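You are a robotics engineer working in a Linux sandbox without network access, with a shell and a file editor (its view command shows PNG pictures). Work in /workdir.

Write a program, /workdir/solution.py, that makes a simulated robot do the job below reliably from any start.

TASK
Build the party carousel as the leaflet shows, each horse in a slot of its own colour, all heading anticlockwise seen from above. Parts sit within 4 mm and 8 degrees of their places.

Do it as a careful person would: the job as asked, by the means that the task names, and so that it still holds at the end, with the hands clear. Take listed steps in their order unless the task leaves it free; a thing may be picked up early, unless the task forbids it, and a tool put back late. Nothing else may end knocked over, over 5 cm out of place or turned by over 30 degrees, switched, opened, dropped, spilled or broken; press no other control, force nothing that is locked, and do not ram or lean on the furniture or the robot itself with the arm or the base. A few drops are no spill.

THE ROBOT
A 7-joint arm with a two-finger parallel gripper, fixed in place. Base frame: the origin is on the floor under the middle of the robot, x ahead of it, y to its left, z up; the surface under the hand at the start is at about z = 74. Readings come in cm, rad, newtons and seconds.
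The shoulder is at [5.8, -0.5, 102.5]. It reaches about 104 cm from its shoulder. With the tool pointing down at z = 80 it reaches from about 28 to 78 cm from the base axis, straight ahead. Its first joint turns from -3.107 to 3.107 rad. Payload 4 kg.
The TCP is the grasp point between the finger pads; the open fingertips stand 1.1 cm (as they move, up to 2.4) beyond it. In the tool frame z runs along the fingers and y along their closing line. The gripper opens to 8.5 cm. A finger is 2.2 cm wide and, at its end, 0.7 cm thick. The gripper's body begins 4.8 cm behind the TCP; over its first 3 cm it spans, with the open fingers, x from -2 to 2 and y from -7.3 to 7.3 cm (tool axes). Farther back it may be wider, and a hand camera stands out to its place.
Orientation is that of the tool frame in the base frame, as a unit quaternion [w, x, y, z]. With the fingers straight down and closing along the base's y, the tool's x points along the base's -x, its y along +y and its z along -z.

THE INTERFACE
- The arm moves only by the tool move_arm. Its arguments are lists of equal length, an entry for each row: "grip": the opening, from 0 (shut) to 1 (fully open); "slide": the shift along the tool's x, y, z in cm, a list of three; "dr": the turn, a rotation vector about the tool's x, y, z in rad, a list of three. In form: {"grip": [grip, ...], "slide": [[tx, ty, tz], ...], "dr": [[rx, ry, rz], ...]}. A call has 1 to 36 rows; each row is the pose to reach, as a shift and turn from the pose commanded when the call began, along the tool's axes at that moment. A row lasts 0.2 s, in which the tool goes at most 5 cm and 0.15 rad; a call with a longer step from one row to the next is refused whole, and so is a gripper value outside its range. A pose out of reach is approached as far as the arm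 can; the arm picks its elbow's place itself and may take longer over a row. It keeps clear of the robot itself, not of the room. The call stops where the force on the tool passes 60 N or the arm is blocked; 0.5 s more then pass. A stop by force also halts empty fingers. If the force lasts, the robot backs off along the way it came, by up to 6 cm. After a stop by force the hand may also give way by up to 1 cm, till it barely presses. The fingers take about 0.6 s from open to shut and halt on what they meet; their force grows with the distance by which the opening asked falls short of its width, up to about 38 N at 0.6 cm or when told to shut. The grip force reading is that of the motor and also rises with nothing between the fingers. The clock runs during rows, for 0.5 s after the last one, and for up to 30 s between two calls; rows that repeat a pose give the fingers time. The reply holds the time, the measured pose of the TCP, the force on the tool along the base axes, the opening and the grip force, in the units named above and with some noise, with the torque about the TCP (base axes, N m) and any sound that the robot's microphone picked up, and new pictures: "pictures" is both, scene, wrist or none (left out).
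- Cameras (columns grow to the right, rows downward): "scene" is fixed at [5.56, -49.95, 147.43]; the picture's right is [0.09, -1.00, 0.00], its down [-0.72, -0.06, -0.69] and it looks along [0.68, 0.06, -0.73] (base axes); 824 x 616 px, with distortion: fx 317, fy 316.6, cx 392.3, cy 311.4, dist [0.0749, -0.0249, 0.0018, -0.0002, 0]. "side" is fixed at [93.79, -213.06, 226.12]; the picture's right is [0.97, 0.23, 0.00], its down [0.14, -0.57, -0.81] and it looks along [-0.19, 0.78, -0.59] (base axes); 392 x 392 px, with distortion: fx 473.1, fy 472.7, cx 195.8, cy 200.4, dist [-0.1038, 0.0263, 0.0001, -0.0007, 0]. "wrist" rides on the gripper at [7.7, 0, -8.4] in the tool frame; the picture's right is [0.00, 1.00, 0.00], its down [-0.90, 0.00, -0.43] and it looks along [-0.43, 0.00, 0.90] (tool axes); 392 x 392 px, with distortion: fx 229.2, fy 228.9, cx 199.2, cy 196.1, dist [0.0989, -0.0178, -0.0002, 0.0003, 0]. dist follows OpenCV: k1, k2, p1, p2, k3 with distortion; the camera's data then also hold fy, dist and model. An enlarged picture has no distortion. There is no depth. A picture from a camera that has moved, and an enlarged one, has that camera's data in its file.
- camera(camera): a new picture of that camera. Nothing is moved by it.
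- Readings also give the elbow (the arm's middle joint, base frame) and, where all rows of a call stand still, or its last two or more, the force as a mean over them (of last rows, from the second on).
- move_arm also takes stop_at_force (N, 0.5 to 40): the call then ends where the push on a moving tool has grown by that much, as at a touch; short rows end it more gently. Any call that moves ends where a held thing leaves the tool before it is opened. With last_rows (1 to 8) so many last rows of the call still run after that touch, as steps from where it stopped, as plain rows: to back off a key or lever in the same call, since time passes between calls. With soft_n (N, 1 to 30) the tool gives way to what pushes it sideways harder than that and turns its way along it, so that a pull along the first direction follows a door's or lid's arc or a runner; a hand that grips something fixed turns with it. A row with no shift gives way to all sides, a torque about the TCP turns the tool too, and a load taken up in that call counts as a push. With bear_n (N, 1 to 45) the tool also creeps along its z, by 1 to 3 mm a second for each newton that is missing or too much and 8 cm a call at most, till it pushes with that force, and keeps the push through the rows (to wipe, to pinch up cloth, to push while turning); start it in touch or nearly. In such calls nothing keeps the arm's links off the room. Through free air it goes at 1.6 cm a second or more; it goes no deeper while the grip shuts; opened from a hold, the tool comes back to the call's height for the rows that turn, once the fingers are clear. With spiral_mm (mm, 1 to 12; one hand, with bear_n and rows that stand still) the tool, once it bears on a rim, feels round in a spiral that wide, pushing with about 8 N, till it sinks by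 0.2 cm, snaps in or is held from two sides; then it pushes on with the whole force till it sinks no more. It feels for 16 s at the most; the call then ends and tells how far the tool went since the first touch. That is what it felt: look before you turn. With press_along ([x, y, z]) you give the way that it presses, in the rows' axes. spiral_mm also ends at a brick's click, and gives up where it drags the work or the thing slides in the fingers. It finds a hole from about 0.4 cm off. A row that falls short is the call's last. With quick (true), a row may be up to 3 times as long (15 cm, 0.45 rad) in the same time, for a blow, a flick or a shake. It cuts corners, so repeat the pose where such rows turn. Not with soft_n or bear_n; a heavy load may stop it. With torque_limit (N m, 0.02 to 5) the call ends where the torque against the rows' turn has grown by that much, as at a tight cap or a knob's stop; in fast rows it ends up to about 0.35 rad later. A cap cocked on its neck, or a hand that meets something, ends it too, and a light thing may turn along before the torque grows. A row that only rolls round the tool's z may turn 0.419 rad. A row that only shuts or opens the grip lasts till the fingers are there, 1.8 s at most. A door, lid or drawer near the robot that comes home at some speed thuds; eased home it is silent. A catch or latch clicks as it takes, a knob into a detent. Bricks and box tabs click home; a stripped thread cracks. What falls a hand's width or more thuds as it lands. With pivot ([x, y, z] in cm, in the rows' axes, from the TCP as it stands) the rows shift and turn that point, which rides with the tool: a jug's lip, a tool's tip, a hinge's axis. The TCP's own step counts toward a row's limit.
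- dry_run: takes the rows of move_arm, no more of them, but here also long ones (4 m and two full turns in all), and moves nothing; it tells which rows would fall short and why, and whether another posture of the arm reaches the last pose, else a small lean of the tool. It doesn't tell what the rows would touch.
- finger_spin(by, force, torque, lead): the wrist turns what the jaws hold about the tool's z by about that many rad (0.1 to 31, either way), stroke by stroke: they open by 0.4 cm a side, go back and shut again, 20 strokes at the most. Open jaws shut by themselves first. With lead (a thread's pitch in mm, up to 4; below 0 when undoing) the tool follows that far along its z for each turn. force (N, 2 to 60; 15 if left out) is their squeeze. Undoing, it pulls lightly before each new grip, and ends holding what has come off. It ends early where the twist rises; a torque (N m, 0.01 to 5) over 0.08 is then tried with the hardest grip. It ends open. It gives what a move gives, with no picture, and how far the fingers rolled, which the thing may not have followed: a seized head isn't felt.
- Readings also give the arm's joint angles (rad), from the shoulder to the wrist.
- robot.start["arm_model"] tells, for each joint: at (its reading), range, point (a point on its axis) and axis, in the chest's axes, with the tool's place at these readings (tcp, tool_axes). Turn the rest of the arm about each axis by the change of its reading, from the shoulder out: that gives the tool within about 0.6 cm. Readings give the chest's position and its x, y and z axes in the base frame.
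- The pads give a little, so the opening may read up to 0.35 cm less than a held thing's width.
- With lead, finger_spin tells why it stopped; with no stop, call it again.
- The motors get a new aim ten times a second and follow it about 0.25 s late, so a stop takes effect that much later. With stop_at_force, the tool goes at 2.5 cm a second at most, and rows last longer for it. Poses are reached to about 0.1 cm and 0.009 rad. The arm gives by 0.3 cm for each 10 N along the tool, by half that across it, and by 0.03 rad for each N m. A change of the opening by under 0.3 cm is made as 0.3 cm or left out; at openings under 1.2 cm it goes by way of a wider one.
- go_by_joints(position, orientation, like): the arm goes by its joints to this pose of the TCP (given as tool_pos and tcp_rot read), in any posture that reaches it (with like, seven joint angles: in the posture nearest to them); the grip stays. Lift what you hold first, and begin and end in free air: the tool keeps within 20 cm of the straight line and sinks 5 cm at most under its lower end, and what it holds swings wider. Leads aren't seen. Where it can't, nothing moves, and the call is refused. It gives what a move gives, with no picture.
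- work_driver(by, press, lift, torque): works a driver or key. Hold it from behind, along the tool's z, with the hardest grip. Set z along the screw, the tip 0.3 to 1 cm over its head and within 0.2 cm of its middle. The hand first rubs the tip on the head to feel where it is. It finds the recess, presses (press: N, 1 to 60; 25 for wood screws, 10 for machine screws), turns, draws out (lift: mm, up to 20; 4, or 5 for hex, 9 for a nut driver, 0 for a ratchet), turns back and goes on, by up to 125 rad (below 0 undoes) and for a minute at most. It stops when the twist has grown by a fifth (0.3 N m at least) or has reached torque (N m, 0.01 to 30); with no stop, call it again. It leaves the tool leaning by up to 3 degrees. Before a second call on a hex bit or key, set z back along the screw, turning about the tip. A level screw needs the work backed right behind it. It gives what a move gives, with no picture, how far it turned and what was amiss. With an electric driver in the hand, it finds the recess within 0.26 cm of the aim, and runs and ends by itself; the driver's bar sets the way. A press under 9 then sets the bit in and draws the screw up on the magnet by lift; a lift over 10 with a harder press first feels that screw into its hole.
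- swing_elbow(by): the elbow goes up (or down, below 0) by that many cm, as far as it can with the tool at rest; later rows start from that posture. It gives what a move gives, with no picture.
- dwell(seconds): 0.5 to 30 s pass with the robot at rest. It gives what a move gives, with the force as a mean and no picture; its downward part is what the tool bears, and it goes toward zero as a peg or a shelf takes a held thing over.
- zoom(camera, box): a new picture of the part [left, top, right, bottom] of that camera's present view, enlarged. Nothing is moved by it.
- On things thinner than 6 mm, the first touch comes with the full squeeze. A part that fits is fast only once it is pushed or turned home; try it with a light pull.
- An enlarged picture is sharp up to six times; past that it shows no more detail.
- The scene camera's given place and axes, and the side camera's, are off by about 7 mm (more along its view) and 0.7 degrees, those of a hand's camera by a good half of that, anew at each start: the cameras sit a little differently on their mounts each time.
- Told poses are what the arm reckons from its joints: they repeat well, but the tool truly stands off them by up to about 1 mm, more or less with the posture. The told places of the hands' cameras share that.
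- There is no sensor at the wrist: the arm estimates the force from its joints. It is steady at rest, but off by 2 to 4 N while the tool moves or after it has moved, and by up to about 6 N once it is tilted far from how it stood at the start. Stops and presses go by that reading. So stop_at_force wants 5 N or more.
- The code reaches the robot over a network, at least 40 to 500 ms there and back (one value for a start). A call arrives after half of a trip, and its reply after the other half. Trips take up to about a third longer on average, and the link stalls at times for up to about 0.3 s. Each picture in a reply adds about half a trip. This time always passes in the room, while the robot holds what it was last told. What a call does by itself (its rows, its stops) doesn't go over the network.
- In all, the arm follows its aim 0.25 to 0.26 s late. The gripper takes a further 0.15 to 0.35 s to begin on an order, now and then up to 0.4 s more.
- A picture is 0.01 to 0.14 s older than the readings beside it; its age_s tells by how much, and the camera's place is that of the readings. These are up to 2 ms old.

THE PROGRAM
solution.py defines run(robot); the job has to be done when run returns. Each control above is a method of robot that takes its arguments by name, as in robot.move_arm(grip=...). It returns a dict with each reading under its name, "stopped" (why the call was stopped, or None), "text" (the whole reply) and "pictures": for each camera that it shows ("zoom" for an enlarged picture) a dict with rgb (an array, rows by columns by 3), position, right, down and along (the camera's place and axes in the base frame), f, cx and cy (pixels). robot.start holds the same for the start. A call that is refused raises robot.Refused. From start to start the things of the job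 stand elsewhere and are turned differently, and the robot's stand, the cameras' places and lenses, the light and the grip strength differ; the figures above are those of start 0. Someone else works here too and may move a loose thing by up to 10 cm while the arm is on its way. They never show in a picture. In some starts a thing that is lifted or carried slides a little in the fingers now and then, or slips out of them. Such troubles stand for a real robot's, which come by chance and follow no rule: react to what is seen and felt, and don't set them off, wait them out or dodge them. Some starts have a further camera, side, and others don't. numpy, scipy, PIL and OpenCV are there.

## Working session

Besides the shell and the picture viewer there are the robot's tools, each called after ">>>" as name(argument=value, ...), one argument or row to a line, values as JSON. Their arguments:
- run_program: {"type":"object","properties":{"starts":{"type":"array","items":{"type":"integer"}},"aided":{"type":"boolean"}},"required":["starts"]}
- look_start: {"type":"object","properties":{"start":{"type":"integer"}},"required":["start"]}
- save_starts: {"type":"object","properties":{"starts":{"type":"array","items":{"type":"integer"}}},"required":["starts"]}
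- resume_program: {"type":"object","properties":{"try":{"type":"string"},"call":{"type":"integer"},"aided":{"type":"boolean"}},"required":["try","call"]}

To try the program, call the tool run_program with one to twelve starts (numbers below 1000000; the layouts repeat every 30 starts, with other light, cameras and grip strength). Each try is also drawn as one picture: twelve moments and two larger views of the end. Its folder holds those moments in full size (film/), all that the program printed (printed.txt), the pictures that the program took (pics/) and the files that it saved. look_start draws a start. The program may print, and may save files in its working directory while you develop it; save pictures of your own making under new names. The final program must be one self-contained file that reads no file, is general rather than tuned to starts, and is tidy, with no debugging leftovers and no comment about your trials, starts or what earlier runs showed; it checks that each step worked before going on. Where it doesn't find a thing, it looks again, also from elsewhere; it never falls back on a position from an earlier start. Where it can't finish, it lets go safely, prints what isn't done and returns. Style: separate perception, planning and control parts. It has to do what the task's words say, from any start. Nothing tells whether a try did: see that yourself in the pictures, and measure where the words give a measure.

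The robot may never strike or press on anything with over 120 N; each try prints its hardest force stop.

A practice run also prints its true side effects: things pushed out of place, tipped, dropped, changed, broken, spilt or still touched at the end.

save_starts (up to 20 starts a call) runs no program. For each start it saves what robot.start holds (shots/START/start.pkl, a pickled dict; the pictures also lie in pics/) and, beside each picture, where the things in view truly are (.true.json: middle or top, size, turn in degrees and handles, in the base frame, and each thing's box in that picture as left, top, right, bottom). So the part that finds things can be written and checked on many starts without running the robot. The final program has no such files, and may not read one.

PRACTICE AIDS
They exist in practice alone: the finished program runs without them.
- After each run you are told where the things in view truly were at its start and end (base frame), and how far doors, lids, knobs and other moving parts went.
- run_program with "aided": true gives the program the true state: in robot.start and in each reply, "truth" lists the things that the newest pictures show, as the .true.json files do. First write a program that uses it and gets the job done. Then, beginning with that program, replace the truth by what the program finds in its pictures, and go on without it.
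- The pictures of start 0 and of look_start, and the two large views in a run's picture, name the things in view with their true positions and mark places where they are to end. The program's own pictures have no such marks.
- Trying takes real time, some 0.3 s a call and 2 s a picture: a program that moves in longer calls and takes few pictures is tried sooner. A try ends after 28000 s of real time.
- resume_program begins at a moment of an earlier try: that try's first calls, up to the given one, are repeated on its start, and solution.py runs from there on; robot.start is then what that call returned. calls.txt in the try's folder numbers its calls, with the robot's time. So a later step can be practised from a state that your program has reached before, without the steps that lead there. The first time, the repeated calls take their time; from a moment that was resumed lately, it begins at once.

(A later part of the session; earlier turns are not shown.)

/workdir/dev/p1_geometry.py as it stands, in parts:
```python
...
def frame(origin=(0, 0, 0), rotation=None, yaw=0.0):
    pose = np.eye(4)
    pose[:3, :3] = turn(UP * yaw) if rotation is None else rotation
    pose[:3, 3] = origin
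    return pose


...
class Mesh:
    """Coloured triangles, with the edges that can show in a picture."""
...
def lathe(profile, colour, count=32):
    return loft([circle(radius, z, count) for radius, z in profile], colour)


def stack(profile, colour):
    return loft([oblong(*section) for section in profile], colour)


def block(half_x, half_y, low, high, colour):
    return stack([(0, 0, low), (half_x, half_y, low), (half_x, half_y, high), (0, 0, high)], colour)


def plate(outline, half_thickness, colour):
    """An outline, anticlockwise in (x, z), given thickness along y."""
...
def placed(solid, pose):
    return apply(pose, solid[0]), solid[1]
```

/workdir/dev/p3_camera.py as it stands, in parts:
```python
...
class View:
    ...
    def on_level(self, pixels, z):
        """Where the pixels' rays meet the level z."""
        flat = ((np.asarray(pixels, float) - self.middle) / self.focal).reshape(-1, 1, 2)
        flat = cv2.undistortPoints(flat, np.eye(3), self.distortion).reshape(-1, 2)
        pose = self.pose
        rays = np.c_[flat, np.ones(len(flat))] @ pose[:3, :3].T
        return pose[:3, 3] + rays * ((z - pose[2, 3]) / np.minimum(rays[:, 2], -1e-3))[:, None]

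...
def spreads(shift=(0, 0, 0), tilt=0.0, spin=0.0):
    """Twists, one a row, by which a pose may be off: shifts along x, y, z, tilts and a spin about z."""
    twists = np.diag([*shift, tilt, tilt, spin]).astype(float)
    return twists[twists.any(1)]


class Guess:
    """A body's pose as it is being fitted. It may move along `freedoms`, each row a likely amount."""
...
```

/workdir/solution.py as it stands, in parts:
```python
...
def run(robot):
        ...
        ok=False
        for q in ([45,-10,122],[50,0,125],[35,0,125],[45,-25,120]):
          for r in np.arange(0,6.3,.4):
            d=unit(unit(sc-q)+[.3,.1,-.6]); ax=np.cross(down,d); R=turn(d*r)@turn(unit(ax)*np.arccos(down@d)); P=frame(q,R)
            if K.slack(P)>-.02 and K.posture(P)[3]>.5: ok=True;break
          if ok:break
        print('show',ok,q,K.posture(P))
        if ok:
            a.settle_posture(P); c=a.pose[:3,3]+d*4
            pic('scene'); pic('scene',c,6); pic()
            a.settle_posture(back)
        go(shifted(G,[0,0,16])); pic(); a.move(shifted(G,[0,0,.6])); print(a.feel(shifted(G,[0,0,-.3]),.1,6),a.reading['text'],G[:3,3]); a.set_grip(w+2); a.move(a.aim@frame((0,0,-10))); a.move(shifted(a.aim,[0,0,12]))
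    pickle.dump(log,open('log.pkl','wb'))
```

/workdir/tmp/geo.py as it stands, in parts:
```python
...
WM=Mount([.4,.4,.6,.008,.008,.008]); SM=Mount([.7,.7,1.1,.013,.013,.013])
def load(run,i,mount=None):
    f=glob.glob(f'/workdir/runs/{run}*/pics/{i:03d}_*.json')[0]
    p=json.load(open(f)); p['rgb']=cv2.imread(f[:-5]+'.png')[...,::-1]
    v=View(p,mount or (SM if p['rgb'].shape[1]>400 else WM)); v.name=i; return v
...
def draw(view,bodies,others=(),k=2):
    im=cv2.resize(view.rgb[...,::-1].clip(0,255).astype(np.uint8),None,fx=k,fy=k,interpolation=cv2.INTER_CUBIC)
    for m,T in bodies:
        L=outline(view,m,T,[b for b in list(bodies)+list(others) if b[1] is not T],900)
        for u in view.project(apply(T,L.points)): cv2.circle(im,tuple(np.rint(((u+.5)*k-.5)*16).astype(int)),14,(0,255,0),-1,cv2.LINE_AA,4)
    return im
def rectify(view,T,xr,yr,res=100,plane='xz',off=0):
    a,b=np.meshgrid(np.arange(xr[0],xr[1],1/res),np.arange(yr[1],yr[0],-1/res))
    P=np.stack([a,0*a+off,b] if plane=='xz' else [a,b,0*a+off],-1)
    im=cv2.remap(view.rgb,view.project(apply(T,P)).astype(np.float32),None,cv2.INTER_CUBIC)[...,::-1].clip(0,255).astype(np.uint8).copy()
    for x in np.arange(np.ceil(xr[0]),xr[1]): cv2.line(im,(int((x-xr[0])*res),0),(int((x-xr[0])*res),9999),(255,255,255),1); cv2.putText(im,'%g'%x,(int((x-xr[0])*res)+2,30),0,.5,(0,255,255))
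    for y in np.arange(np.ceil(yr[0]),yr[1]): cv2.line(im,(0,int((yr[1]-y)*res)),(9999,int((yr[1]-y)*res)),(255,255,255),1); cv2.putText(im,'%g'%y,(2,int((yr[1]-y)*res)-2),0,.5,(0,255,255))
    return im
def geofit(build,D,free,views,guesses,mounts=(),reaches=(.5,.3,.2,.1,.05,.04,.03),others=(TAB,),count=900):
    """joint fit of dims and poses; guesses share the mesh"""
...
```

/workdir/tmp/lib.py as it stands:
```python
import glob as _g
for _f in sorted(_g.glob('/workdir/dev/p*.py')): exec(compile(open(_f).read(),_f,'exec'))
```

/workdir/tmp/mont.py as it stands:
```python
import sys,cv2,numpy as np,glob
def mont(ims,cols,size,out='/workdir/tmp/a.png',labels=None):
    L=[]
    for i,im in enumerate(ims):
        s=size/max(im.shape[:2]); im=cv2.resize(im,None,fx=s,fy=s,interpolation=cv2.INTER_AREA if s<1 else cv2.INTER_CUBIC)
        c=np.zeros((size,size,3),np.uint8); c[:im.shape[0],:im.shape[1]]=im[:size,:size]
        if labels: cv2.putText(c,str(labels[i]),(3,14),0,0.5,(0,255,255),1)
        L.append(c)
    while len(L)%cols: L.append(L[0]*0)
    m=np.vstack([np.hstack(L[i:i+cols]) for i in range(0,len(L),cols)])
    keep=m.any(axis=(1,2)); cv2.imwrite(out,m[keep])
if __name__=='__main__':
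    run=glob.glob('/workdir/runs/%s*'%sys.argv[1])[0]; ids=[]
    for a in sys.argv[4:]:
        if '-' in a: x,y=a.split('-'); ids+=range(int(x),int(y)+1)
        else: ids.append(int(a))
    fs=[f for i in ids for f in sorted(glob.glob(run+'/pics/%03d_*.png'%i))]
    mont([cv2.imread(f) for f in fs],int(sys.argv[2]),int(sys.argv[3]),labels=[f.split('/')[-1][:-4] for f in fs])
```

```bash
cd /workdir; head -c 1800 runs/008_start0/printed.txt; grep "^t " runs/008_start0/printed.txt; cat runs/008_start0/calls.txt | cut -c1-100 | tail -12; sed -i 's/a.settle_posture(P); c=/a.move(P,4); print(a.reading["joint angles"]); c=/; s/a.settle_posture(back)/a.move(back,4)/; s/for roll in (.5,2.,3.6,5.2): go.*//; s/for roll in (5.2,3.6,2.,.5): go.*//' solution.py
```

```text
t: 15.1
tool_pos: [44.01, -24.97, 111.96]
tcp_rot: [0.0, 0.039, 0.999, 0.002]
force: [1.0, 0.7, -0.2]
ft_torque: [-0.11, 0.28, 0.0]
opening: 8.51
finger_force: 0.1
joint angles: [-0.546, 0.34, 0.065, 1.204, -0.026, 1.599, -2.615]
elbow: [17.81, -7.8, 142.1]
chest position: [0.0, 0.01, 102.48]
chest axes: [[1.0, 0.0, 0.0], [0.0, 1.0, 0.0], [0.0, 0.0, 1.0]]
t 16.1 j [-0.54  0.34  0.07  1.21 -0.02  1.59 -2.63] model [-0.58  0.34  0.    1.2  -0.    1.6  -2.64] err [0.06 0.01]
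t 19.7 j [-0.71  0.35 -0.21  1.2   0.07  1.6  -1.21] model [-0.58  0.34  0.    1.2  -0.    1.6  -1.14] err [0.02 0.01]
t 23.6 j [-0.9   0.38 -0.51  1.19  0.18  1.61  0.3 ] model [-0.58  0.34  0.    1.2  -0.    1.6   0.46] err [0.05 0.01]
t 27.4 j [-1.1   0.47 -0.89  1.18  0.36  1.65  1.76] model [-0.58  0.34  0.    1.2  -0.    1.6   2.06] err [0.04 0.  ]
t 30.3 j [-0.86  0.26 -1.19  1.9   0.27  1.16  1.76] model [ 0.12  0.09  0.    1.92 -0.    1.13  2.06] err [0.17 0.  ]
t 34.2 j [-0.59  0.16 -0.81  1.9   0.13  1.14  0.32] model [ 0.12  0.09  0.    1.92 -0.    1.13  0.46] err [0.16 0.  ]
t 38.0 j [-0.43  0.13 -0.62  1.9   0.09  1.13 -1.24] model [ 0.12  0.09  0.    1.92 -0.    1.13 -1.14] err [0.17 0.01]
t 41.7 j [-0.26  0.12 -0.42  1.91  0.05  1.13 -2.7 ] model [ 0.12  0.09  0.    1.92 -0.    1.13 -2.64] err [0.16 0.  ]
t 44.1 j [-0.31  0.35 -0.34  1.02  0.12  1.79 -2.74] model [-0.11  0.33  0.    1.03 -0.    1.78 -2.64] err [0.1  0.01]
t 48.8 j [-1.03  0.93 -0.63  0.95  0.74  0.76 -0.38] model [-0.79  0.86  0.    0.96  0.    0.67 -0.  ] err [0.33 0.01]
True t: 56.8
tool_pos: [66.24, -61.16, 79.46]
tcp_rot: [0.125, 0.874, -0.364, 0.296]
force: [-1.7, 0.6, -1.3]
mean force: [-1.61, 0.54, -1.22]
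ft_torque: [0.0, -0.45, 0.3]
opening: 5.63
finger_force: 0.1
joint angles: [-0.962, 1.243, -0.508, 0.841, 0.8t 16.1 j [-0.54  0.34  0.07  1.21 -0.02  1.59 -2.63] model [-0.58  0.34  0.    1.2  -0.    1.6  -2.64] err [0.06 0.01]
t 19.7 j [-0.71  0.35 -0.21  1.2   0.07  1.6  -1.21] model [-0.58  0.34  0.    1.2  -0.    1.6  -1.14] err [0.02 0.01]
t 23.6 j [-0.9   0.38 -0.51  1.19  0.18  1.61  0.3 ] model [-0.58  0.34  0.    1.2  -0.    1.6   0.46] err [0.05 0.01]
t 27.4 j [-1.1   0.47 -0.89  1.18  0.36  1.65  1.76] model [-0.58  0.34  0.    1.2  -0.    1.6   2.06] err [0.04 0.  ]
t 30.3 j [-0.86  0.26 -1.19  1.9   0.27  1.16  1.76] model [ 0.12  0.09  0.    1.92 -0.    1.13  2.06] err [0.17 0.  ]
t 34.2 j [-0.59  0.16 -0.81  1.9   0.13  1.14  0.32] model [ 0.12  0.09  0.    1.92 -0.    1.13  0.46] err [0.16 0.  ]
t 38.0 j [-0.43  0.13 -0.62  1.9   0.09  1.13 -1.24] model [ 0.12  0.09  0.    1.92 -0.    1.13 -1.14] err [0.17 0.01]
t 41.7 j [-0.26  0.12 -0.42  1.91  0.05  1.13 -2.7 ] model [ 0.12  0.09  0.    1.92 -0.    1.13 -2.64] err [0.16 0.  ]
t 44.1 j [-0.31  0.35 -0.34  1.02  0.12  1.79 -2.74] model [-0.11  0.33  0.    1.03 -0.    1.78 -2.64] err [0.1  0.01]
t 48.8 j [-1.03  0.93 -0.63  0.95  0.74  0.76 -0.38] model [-0.79  0.86  0.    0.96  0.    0.67 -0.  ] err [0.33 0.01]
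t 63.8 j [-0.36  0.71 -0.17  0.61  0.79  1.81 -1.46] model [-0.3   0.7   0.    0.61  0.67  1.78 -1.43] err [0.12 0.  ]
18 44.1 s move_arm
19 44.2 s camera
20 48.8 s move_arm
21 50.3 s move_arm
22 52.5 s move_arm
23 52.5 s camera
24 56.8 s move_arm
25 58.5 s move_arm
26 58.6 s camera
27 60.6 s move_arm
28 60.6 s camera
29 63.8 s move_arm
```

>>> run_program(
  starts=[0],
  aided=true,
)

```text
start 0: the program crashed; ended at 81 s after 35 calls; force stops 0; side effects: carousel canopy is still touched; picture: runs/009_start0/film.png
truly, at the start (base frame, cm): carousel base middle [44.0, -25.0, 75.8], turned -90.0 degrees; pink horse middle [39.5, 3.4, 79.6], turned -96.0 degrees; blue horse middle [34.2, 13.0, 79.6], turned -96.0 degrees; green horse middle [32.2, -4.9, 79.6], turned -96.0 degrees; pink horse middle [38.5, -5.6, 79.6], turned -96.0 degrees; blue horse middle [40.5, 12.3, 79.6], turned -96.0 degrees; green horse middle [33.2, 4.1, 79.6], turned -96.0 degrees; striped column middle [66.8, -40.6, 81.0], turned -111.0 degrees; carousel deck middle [41.5, -51.7, 74.9], turned -12.0 degrees; favour jar middle [66.6, 9.7, 76.1], turned -79.0 degrees; favour jar middle [50.2, 8.2, 76.1], turned -167.0 degrees; favour jar middle [64.6, -18.3, 76.1], turned -119.0 degrees; favour jar middle [58.1, 10.2, 76.1], turned 172.0 degrees; upper post middle [67.0, -61.5, 77.4], turned -114.0 degrees; striped canopy middle [56.7, -4.8, 76.2], turned 92.0 degrees; carousel flag middle [62.1, -26.5, 77.0], turned 104.0 degrees
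truly, at the end (base frame, cm): carousel base middle [44.0, -25.0, 75.8], turned -90.0 degrees; pink horse middle [39.5, 3.4, 79.6], turned -96.0 degrees; blue horse middle [34.2, 13.0, 79.6], turned -96.0 degrees; green horse middle [32.2, -4.9, 79.6], turned -96.0 degrees; pink horse middle [38.5, -5.6, 79.6], turned -96.0 degrees; blue horse middle [40.5, 12.3, 79.6], turned -96.0 degrees; green horse middle [33.2, 4.1, 79.6], turned -96.0 degrees; striped column middle [66.8, -40.6, 81.0], turned -111.0 degrees; carousel deck middle [41.5, -51.7, 74.9], turned -12.0 degrees; favour jar middle [66.6, 9.7, 76.1], turned -79.0 degrees; favour jar middle [50.2, 8.2, 76.1], turned -167.0 degrees; favour jar middle [64.6, -18.3, 76.1], turned -119.0 degrees; favour jar middle [58.1, 10.2, 76.1], turned 172.0 degrees; upper post middle [67.1, -61.4, 77.4], turned -114.0 degrees; striped canopy middle [56.5, -31.1, 111.3], turned 65.0 degrees; carousel flag middle [62.1, -26.5, 77.0], turned 104.0 degrees
74, 0.489, -0.321]
elbow: [29.89, -31.39, 117.22]
joints allow a turn about the tool's z of: [3.491, -3.665]
chest position: [-0.01, 0.02, 102.48]
chest axes: [[1.0, 0.0, 0.0001], [0.0, 1.0, -0.0001], [-0.0001, 0.0001, 1.0]] [ 66.43 -60.92  79.27]
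t 66.6 j [-0.48  0.61 -0.69  1.32  0.39  1.35 -0.3 ] model [-0.09  0.52  0.    1.34 -0.    1.29 -0.  ] err [0.19 0.01]
True t: 74.4
tool_pos: [56.49, -4.86, 79.31]
tcp_rot: [0.002, 0.999, -0.045, -0.002]
force: [-0.2, 1.5, -1.9]
mean force: [-0.14, 1.53, -1.7]
ft_torque: [-0.04, 0.02, 0.29]
opening: 5.25
finger_force: 0.1
joint angles: [-0.419, 0.845, -0.546, 1.599, 0.543, 0.857, -0.433]
elbow: [34.31, -13.3, 130.69]
joints allow a turn about the tool's z of: [3.84, -4.014]
chest position: [0.0, 0.01, 102.48]
chest axes: [[1.0, 0.0, 0.0], [0.0, 1.0, 0.0], [0.0, 0.0, 1.0]]
t: 76.0
tool_pos: [56.49, -4.86, 79.33]
tcp_rot: [0.001, 0.999, -0.045, -0.002]
force: [-0.2, 1.6, -1.6]
mean force: [-0.23, 1.54, -1.59]
ft_torque: [-0.03, 0.06, 0.3]
opening: 3.17
finger_force: 37.8
joint angles: [-0.421, 0.843, -0.546, 1.6, 0.541, 0.857, -0.431]
elbow: [34.2, -13.29, 130.72]
joints allow a turn about the tool's z of: [3.84, -4.014]
chest position: [0.0, 0.01, 102.48]
chest axes: [[1.0, 0.0, 0.0], [0.0, 1.0, 0.0], [0.0, 0.0, 1.0]]
t: 78.0
tool_pos: [56.55, -4.84, 89.4]
tcp_rot: [0.001, 0.999, -0.046, -0.002]
force: [-0.8, 0.4, -3.2]
ft_torque: [0.1, -0.22, -0.1]
opening: 3.17
finger_force: 37.6
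joint angles: [-0.463, 0.705, -0.63, 1.499, 0.447, 1.089, -0.356]
elbow: [29.81, -12.59, 134.8]
joints allow a turn about the tool's z of: [3.84, -3.84]
chest position: [0.0, 0.01, 102.48]
chest axes: [[1.0, 0.0, 0.0], [0.0, 1.0, 0.0], [0.0, 0.0, 1.0]]
Traceback (most recent call last):
  File "solution.py", line 30, in run
    go(st([55,-35,118],np.pi/2+.3 if tilt else np.pi,-tilt))
    ~~^^^^^^^^^^^^^^^^^^^^^^^^^^^^^^^^^^^^^^^^^^^^^^^^^^^^^^
  File "solution.py", line 15, in go
    a.travel([K.sweep(a.aim,P)]); print('t',a.reading['t'],'j',np.array(a.reading['joint angles']),'model',K.posture(P),'err',np.array(gap(a.pose,P)))
    ~~~~~~~~^^^^^^^^^^^^^^^^^^^^
  File "/workdir/dev/p7_control.py", line 55, in travel
    raise Setback("the arm did not get where it was sent")
lib.Setback: the arm did not get where it was sent
```

```bash
cd /workdir; tail -4 runs/009_start0/calls.txt; ls runs/009_start0/pics/*.png | xargs -n1 basename | tr '\n' ' '; grep -n -A8 "^False" runs/009_start0/printed.txt; grep -A3 show runs/009_start0/printed.txt; python3 tmp/mont.py 009 5 392 1-40
```

```text
32 76.0 s camera
33 78.0 s move_arm
34 78.1 s camera
35 81.1 s move_arm
000_scene.png 000_side.png 000_wrist.png 004_wrist.png 009_wrist.png 013_wrist.png 015_wrist.png 020_scene.png 021_zoom.png 022_wrist.png 026_wrist.png 038_wrist.png 042_wrist.png 044_wrist.png show True [45, -10, 122] [0.24 0.29 0.   1.2  0.7  1.89 0.65]
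[-0.021, 0.323, -0.396, 1.192, 0.805, 1.963, 0.578]
t 51.4 j [-0.91  1.06 -0.43  0.68  0.5   0.81 -0.2 ] model [-0.79  1.03  0.    0.69  0.    0.78 -0.  ] err [0.06 0.01]
True t: 57.0
```

View /workdir/tmp/a.png

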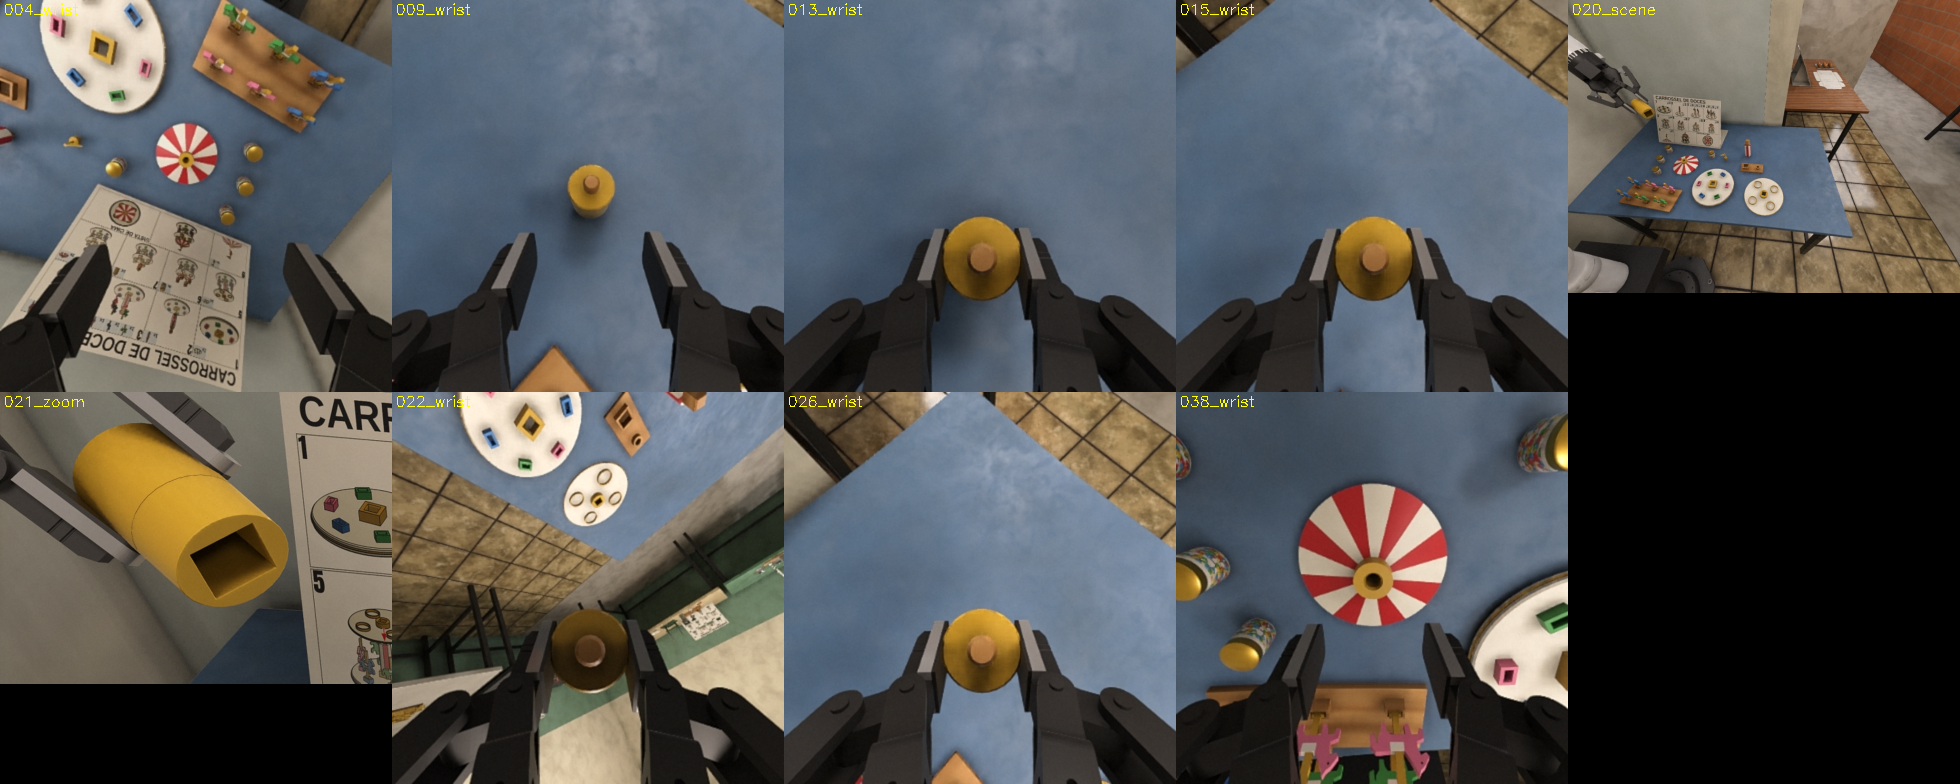

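```bash
cd /workdir/tmp; ls ../runs/008*/pics/*.png | xargs -n1 basename | tr '\n' ' '; python3 - <<'E'
from geo import *
import os
WM.twist[:]=np.load('wm.npy')
ids=[int(os.path.basename(f)[:3]) for f in sorted(glob.glob('/workdir/runs/008*/pics/*wrist.json'))][1:]
T=frame((36.35,3.75,75),yaw=np.radians(-96))
ims=[rectify(load('008',i),T,(-16,16),(-9,9),28,'xy') for i in ids[4:8]]
mont(ims,2,900)
mont([cv2.resize(load('008',i).rgb[...,::-1].astype(np.uint8),(450,450)) for i in ids[:4]],4,450,out='/workdir/tmp/b.png')
a=cv2.imread('a.png');b=cv2.imread('b.png')[:,:1800]
cv2.imwrite('a.png',np.vstack([a,b]))
for s in range(30):
    p=pickle.load(open(f'../shots/{s}/start.pkl','rb')); c=p['pictures']['scene']; print(s,np.round(c['position']),np.round(c['along'],2),round(c['f']),end=' | ')
E
```

```text
000_scene.png 000_side.png 000_wrist.png 004_wrist.png 006_wrist.png 009_wrist.png 011_wrist.png 014_wrist.png 016_wrist.png 019_wrist.png 021_wrist.png 024_wrist.png 029_wrist.png 033_wrist.png 035_wrist.png 0 [  6. -50. 147.] [ 0.68  0.06 -0.73] 317 | 1 [  6. -50. 132.] [ 0.71  0.41 -0.58] 342 | 2 [ 22. -64. 132.] [ 0.59  0.61 -0.53] 425 | 3 [  6. -50. 129.] [ 0.67  0.31 -0.67] 353 | 4 [ 22.  65. 131.] [ 0.12 -0.6  -0.79] 304 | 5 [ 40.  65. 131.] [ 0.38 -0.44 -0.81] 302 | 6 [  5. -65. 129.] [ 0.42  0.46 -0.78] 399 | 7 [  5.  65. 147.] [-0.03 -0.52 -0.85] 324 | 8 [ 22.  50. 145.] [ 0.58 -0.44 -0.68] 405 | 9 [  5. -50. 145.] [ 0.02  0.6  -0.8 ] 330 | 10 [ 40.  65. 145.] [-0.2  -0.28 -0.94] 325 | 11 [ 40.  50. 147.] [ 0.02 -0.38 -0.93] 375 | 12 [ 22.  65. 147.] [ 0.13 -0.56 -0.82] 342 | 13 [ 40.  65. 147.] [-0.04 -0.34 -0.94] 422 | 14 [ 40.  65. 129.] [-0.11 -0.5  -0.86] 364 | 15 [ 22.  65. 129.] [ 0.33 -0.41 -0.85] 302 | 16 [ 22.  64. 147.] [ 0.08 -0.63 -0.77] 360 | 17 [  5.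 -50. 131.] [ 0.5   0.42 -0.75] 328 | 18 [ 40.  65. 145.] [ 0.07 -0.47 -0.88] 334 | 19 [ 22. -50. 129.] [ 0.43  0.43 -0.8 ] 346 | 20 [ 22.  65. 131.] [ 0.27 -0.46 -0.84] 413 | 21 [ 40.  65. 147.] [-0.11 -0.35 -0.93] 364 | 22 [ 40.  50. 147.] [ 0.16 -0.12 -0.98] 352 | 23 [ 40. -49. 145.] [-0.11  0.7  -0.7 ] 375 | 24 [ 40.  65. 131.] [-0.02 -0.51 -0.86] 312 | 25 [ 40.  65. 145.] [-0.05 -0.5  -0.86] 370 | 26 [ 22.  50. 129.] [ 0.51 -0.4  -0.76] 332 | 27 [ 40.  65. 131.] [-0.38 -0.49 -0.79] 302 | 28 [  5. -65. 148.] [ 0.54  0.56 -0.63] 364 | 29 [  5. -65. 129.] [ 0.52  0.48 -0.7 ] 321 | 
```

View /workdir/tmp/a.png

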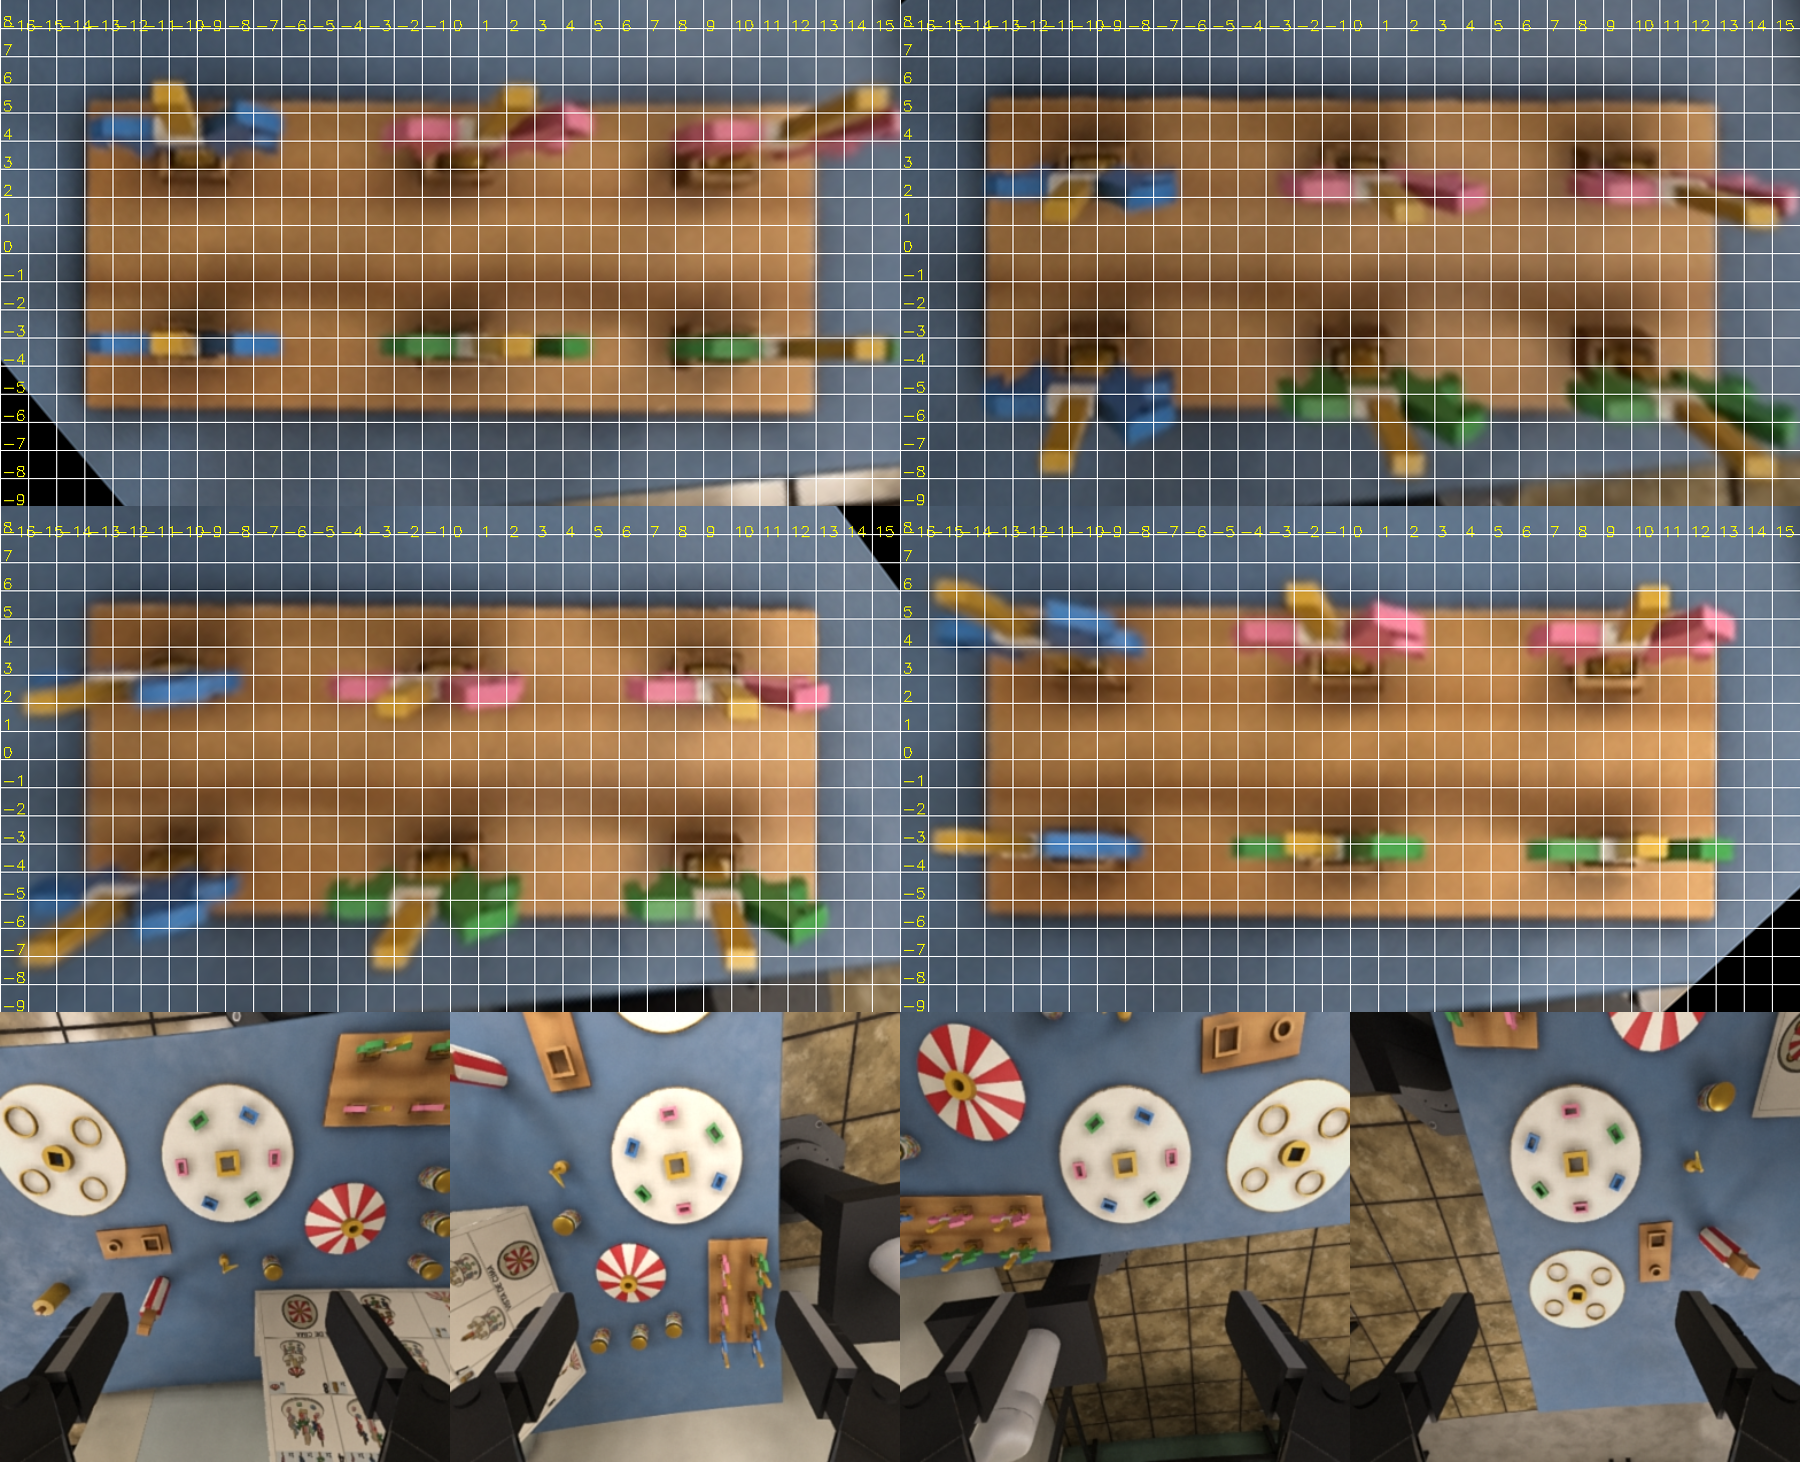

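```bash
cd /workdir/tmp; cat > g7.py <<'E'
from geo import *
import inspect
def defaults(f): return {k:v.default for k,v in inspect.signature(f).parameters.items()}
WM.twist[:]=np.load('wm.npy')
TAB=(Mesh(block(150,150,70,74,ANY)),np.eye(4))
V=[load('008',i) for i in (4,6,9,11,14,16,19,21,24)]
def rack(hx=13,hy=5.5,z=1.0,ox=1.2,oy=.8,zs=2.3,ix=.8,iy=.4,dx=9,dy=3.2):
    return Mesh(block(hx,hy,0,z,WOOD),*[placed(stack([(ox,oy,z),(ox,oy,zs),(ix,iy,zs),(ix,iy,z)],WOOD),frame((i*dx,j*dy,0))) for i in (-1,0,1) for j in (-1,1)])
def holder(hx=6.5,hy=3,z=.8,so=1.55,si=1.15,zs=2.4,x1=-3.3,x2=3.5,ro=1.15,ri=.75,zr=2.4):
    return Mesh(block(hx,hy,0,z,WOOD),placed(stack([(so,so,z),(so,so,zs),(si,si,zs),(si,si,z)],WOOD),frame((x1,0,0))),placed(lathe([(ro,z),(ro,zr),(ri,zr),(ri,z)],WOOD),frame((x2,0,0))))
ims=[]
def go(b,V,T,show,r=(.5,.3,.2,.1,.07,.05),skip=()):
    D=defaults(b); g=Guess(b(),T,spreads((.5,.5,0),0,.05)); fit(V,[g],[TAB],reaches=(2*r[0],r[0]))
    geofit(b,D,[k for k in D if k not in skip],V,[g],reaches=r,others=[TAB])
    for i in show: ims.append(draw(V[i],[(g.mesh,g.pose)],[TAB]))
go(rack,V[4:8]+[load('006',i) for i in (19,27,35)],frame((36.35,3.75,74),yaw=np.radians(-96)),(0,5))
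go(holder,[load('005',i) for i in (111,104,119,96)]+[load('006',5)]+V[:4],frame((57.4,-43.7,74),yaw=np.radians(-90)),(0,4))
v=load('009',4); c=v.on_level([(100,185),(251,244)],74); print(c,np.linalg.norm(c[0]-c[1]))
mid=c.mean(0); d=c[1]-c[0]; yaw=np.arctan2(d[1],d[0])-np.pi/2
def leaflet(w=np.linalg.norm(d)/2,back=10.,h=28.,foot=16.,t=.2):
    return Mesh(plate([(0,0),(foot,0),(foot,t),(t*2,t),(back+t,h),(back,h)],w,CREAM))
import itertools
sc=load('009',20)
g=Guess(Mesh(block(.1,.1,0,.1,CREAM)),np.eye(4),spreads((1,1,1)))
go(leaflet,[v,V[8],V[0],V[1],load('005',83),load('005',96),load('005',90),load('005',111),load('006',47),sc],frame(mid,yaw=yaw),(0,5,7,9),r=(2,2,1.5,1.5,1,1,.7,.5,.3,.2,.1),skip=('t',))
mont(ims,4,480)
E
python3 g7.py
```

```text
hx=12.979(8), hy=5.480(6), z=0.939(17), ox=1.167(18), oy=0.747(18), zs=2.454(39), ix=0.918(28), iy=0.437(31), dx=9.002(18), dy=3.188(15)
 pose [36.28   3.705 74.   ] -96.43 lean 0.0 agree 0.75
 med px [0.26, 0.31, 0.21, 0.26, 0.49, 0.5, 0.45]
hx=6.443(13), hy=2.954(6), z=0.730(16), so=1.611(10), si=1.181(14), zs=2.194(26), x1=-3.513(18), x2=3.491(40), ro=1.197(25), ri=0.714(36), zr=1.958(52)
 pose [ 57.466 -43.958  74.   ] -90.0 lean 0.0 agree 0.84
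 med px [0.21, 0.18, 0.26, 0.2, 0.17, 0.26, 0.48, 0.34, 0.36]
[[ 71.42665551 -21.19864326  74.        ]
 [ 73.59628595  20.62082202  74.        ]] 41.875708619225655
w=21.108(26), back=13.814(103), h=25.807(69), foot=19.317(74)
 pose [72.546 -0.625 74.   ] -3.54 lean 0.0 agree 0.44
 med px [0.23, 0.23, 0.23, 0.18, 0.83, 0.96, 0.27, 0.67, 0.81, 0.82]
```

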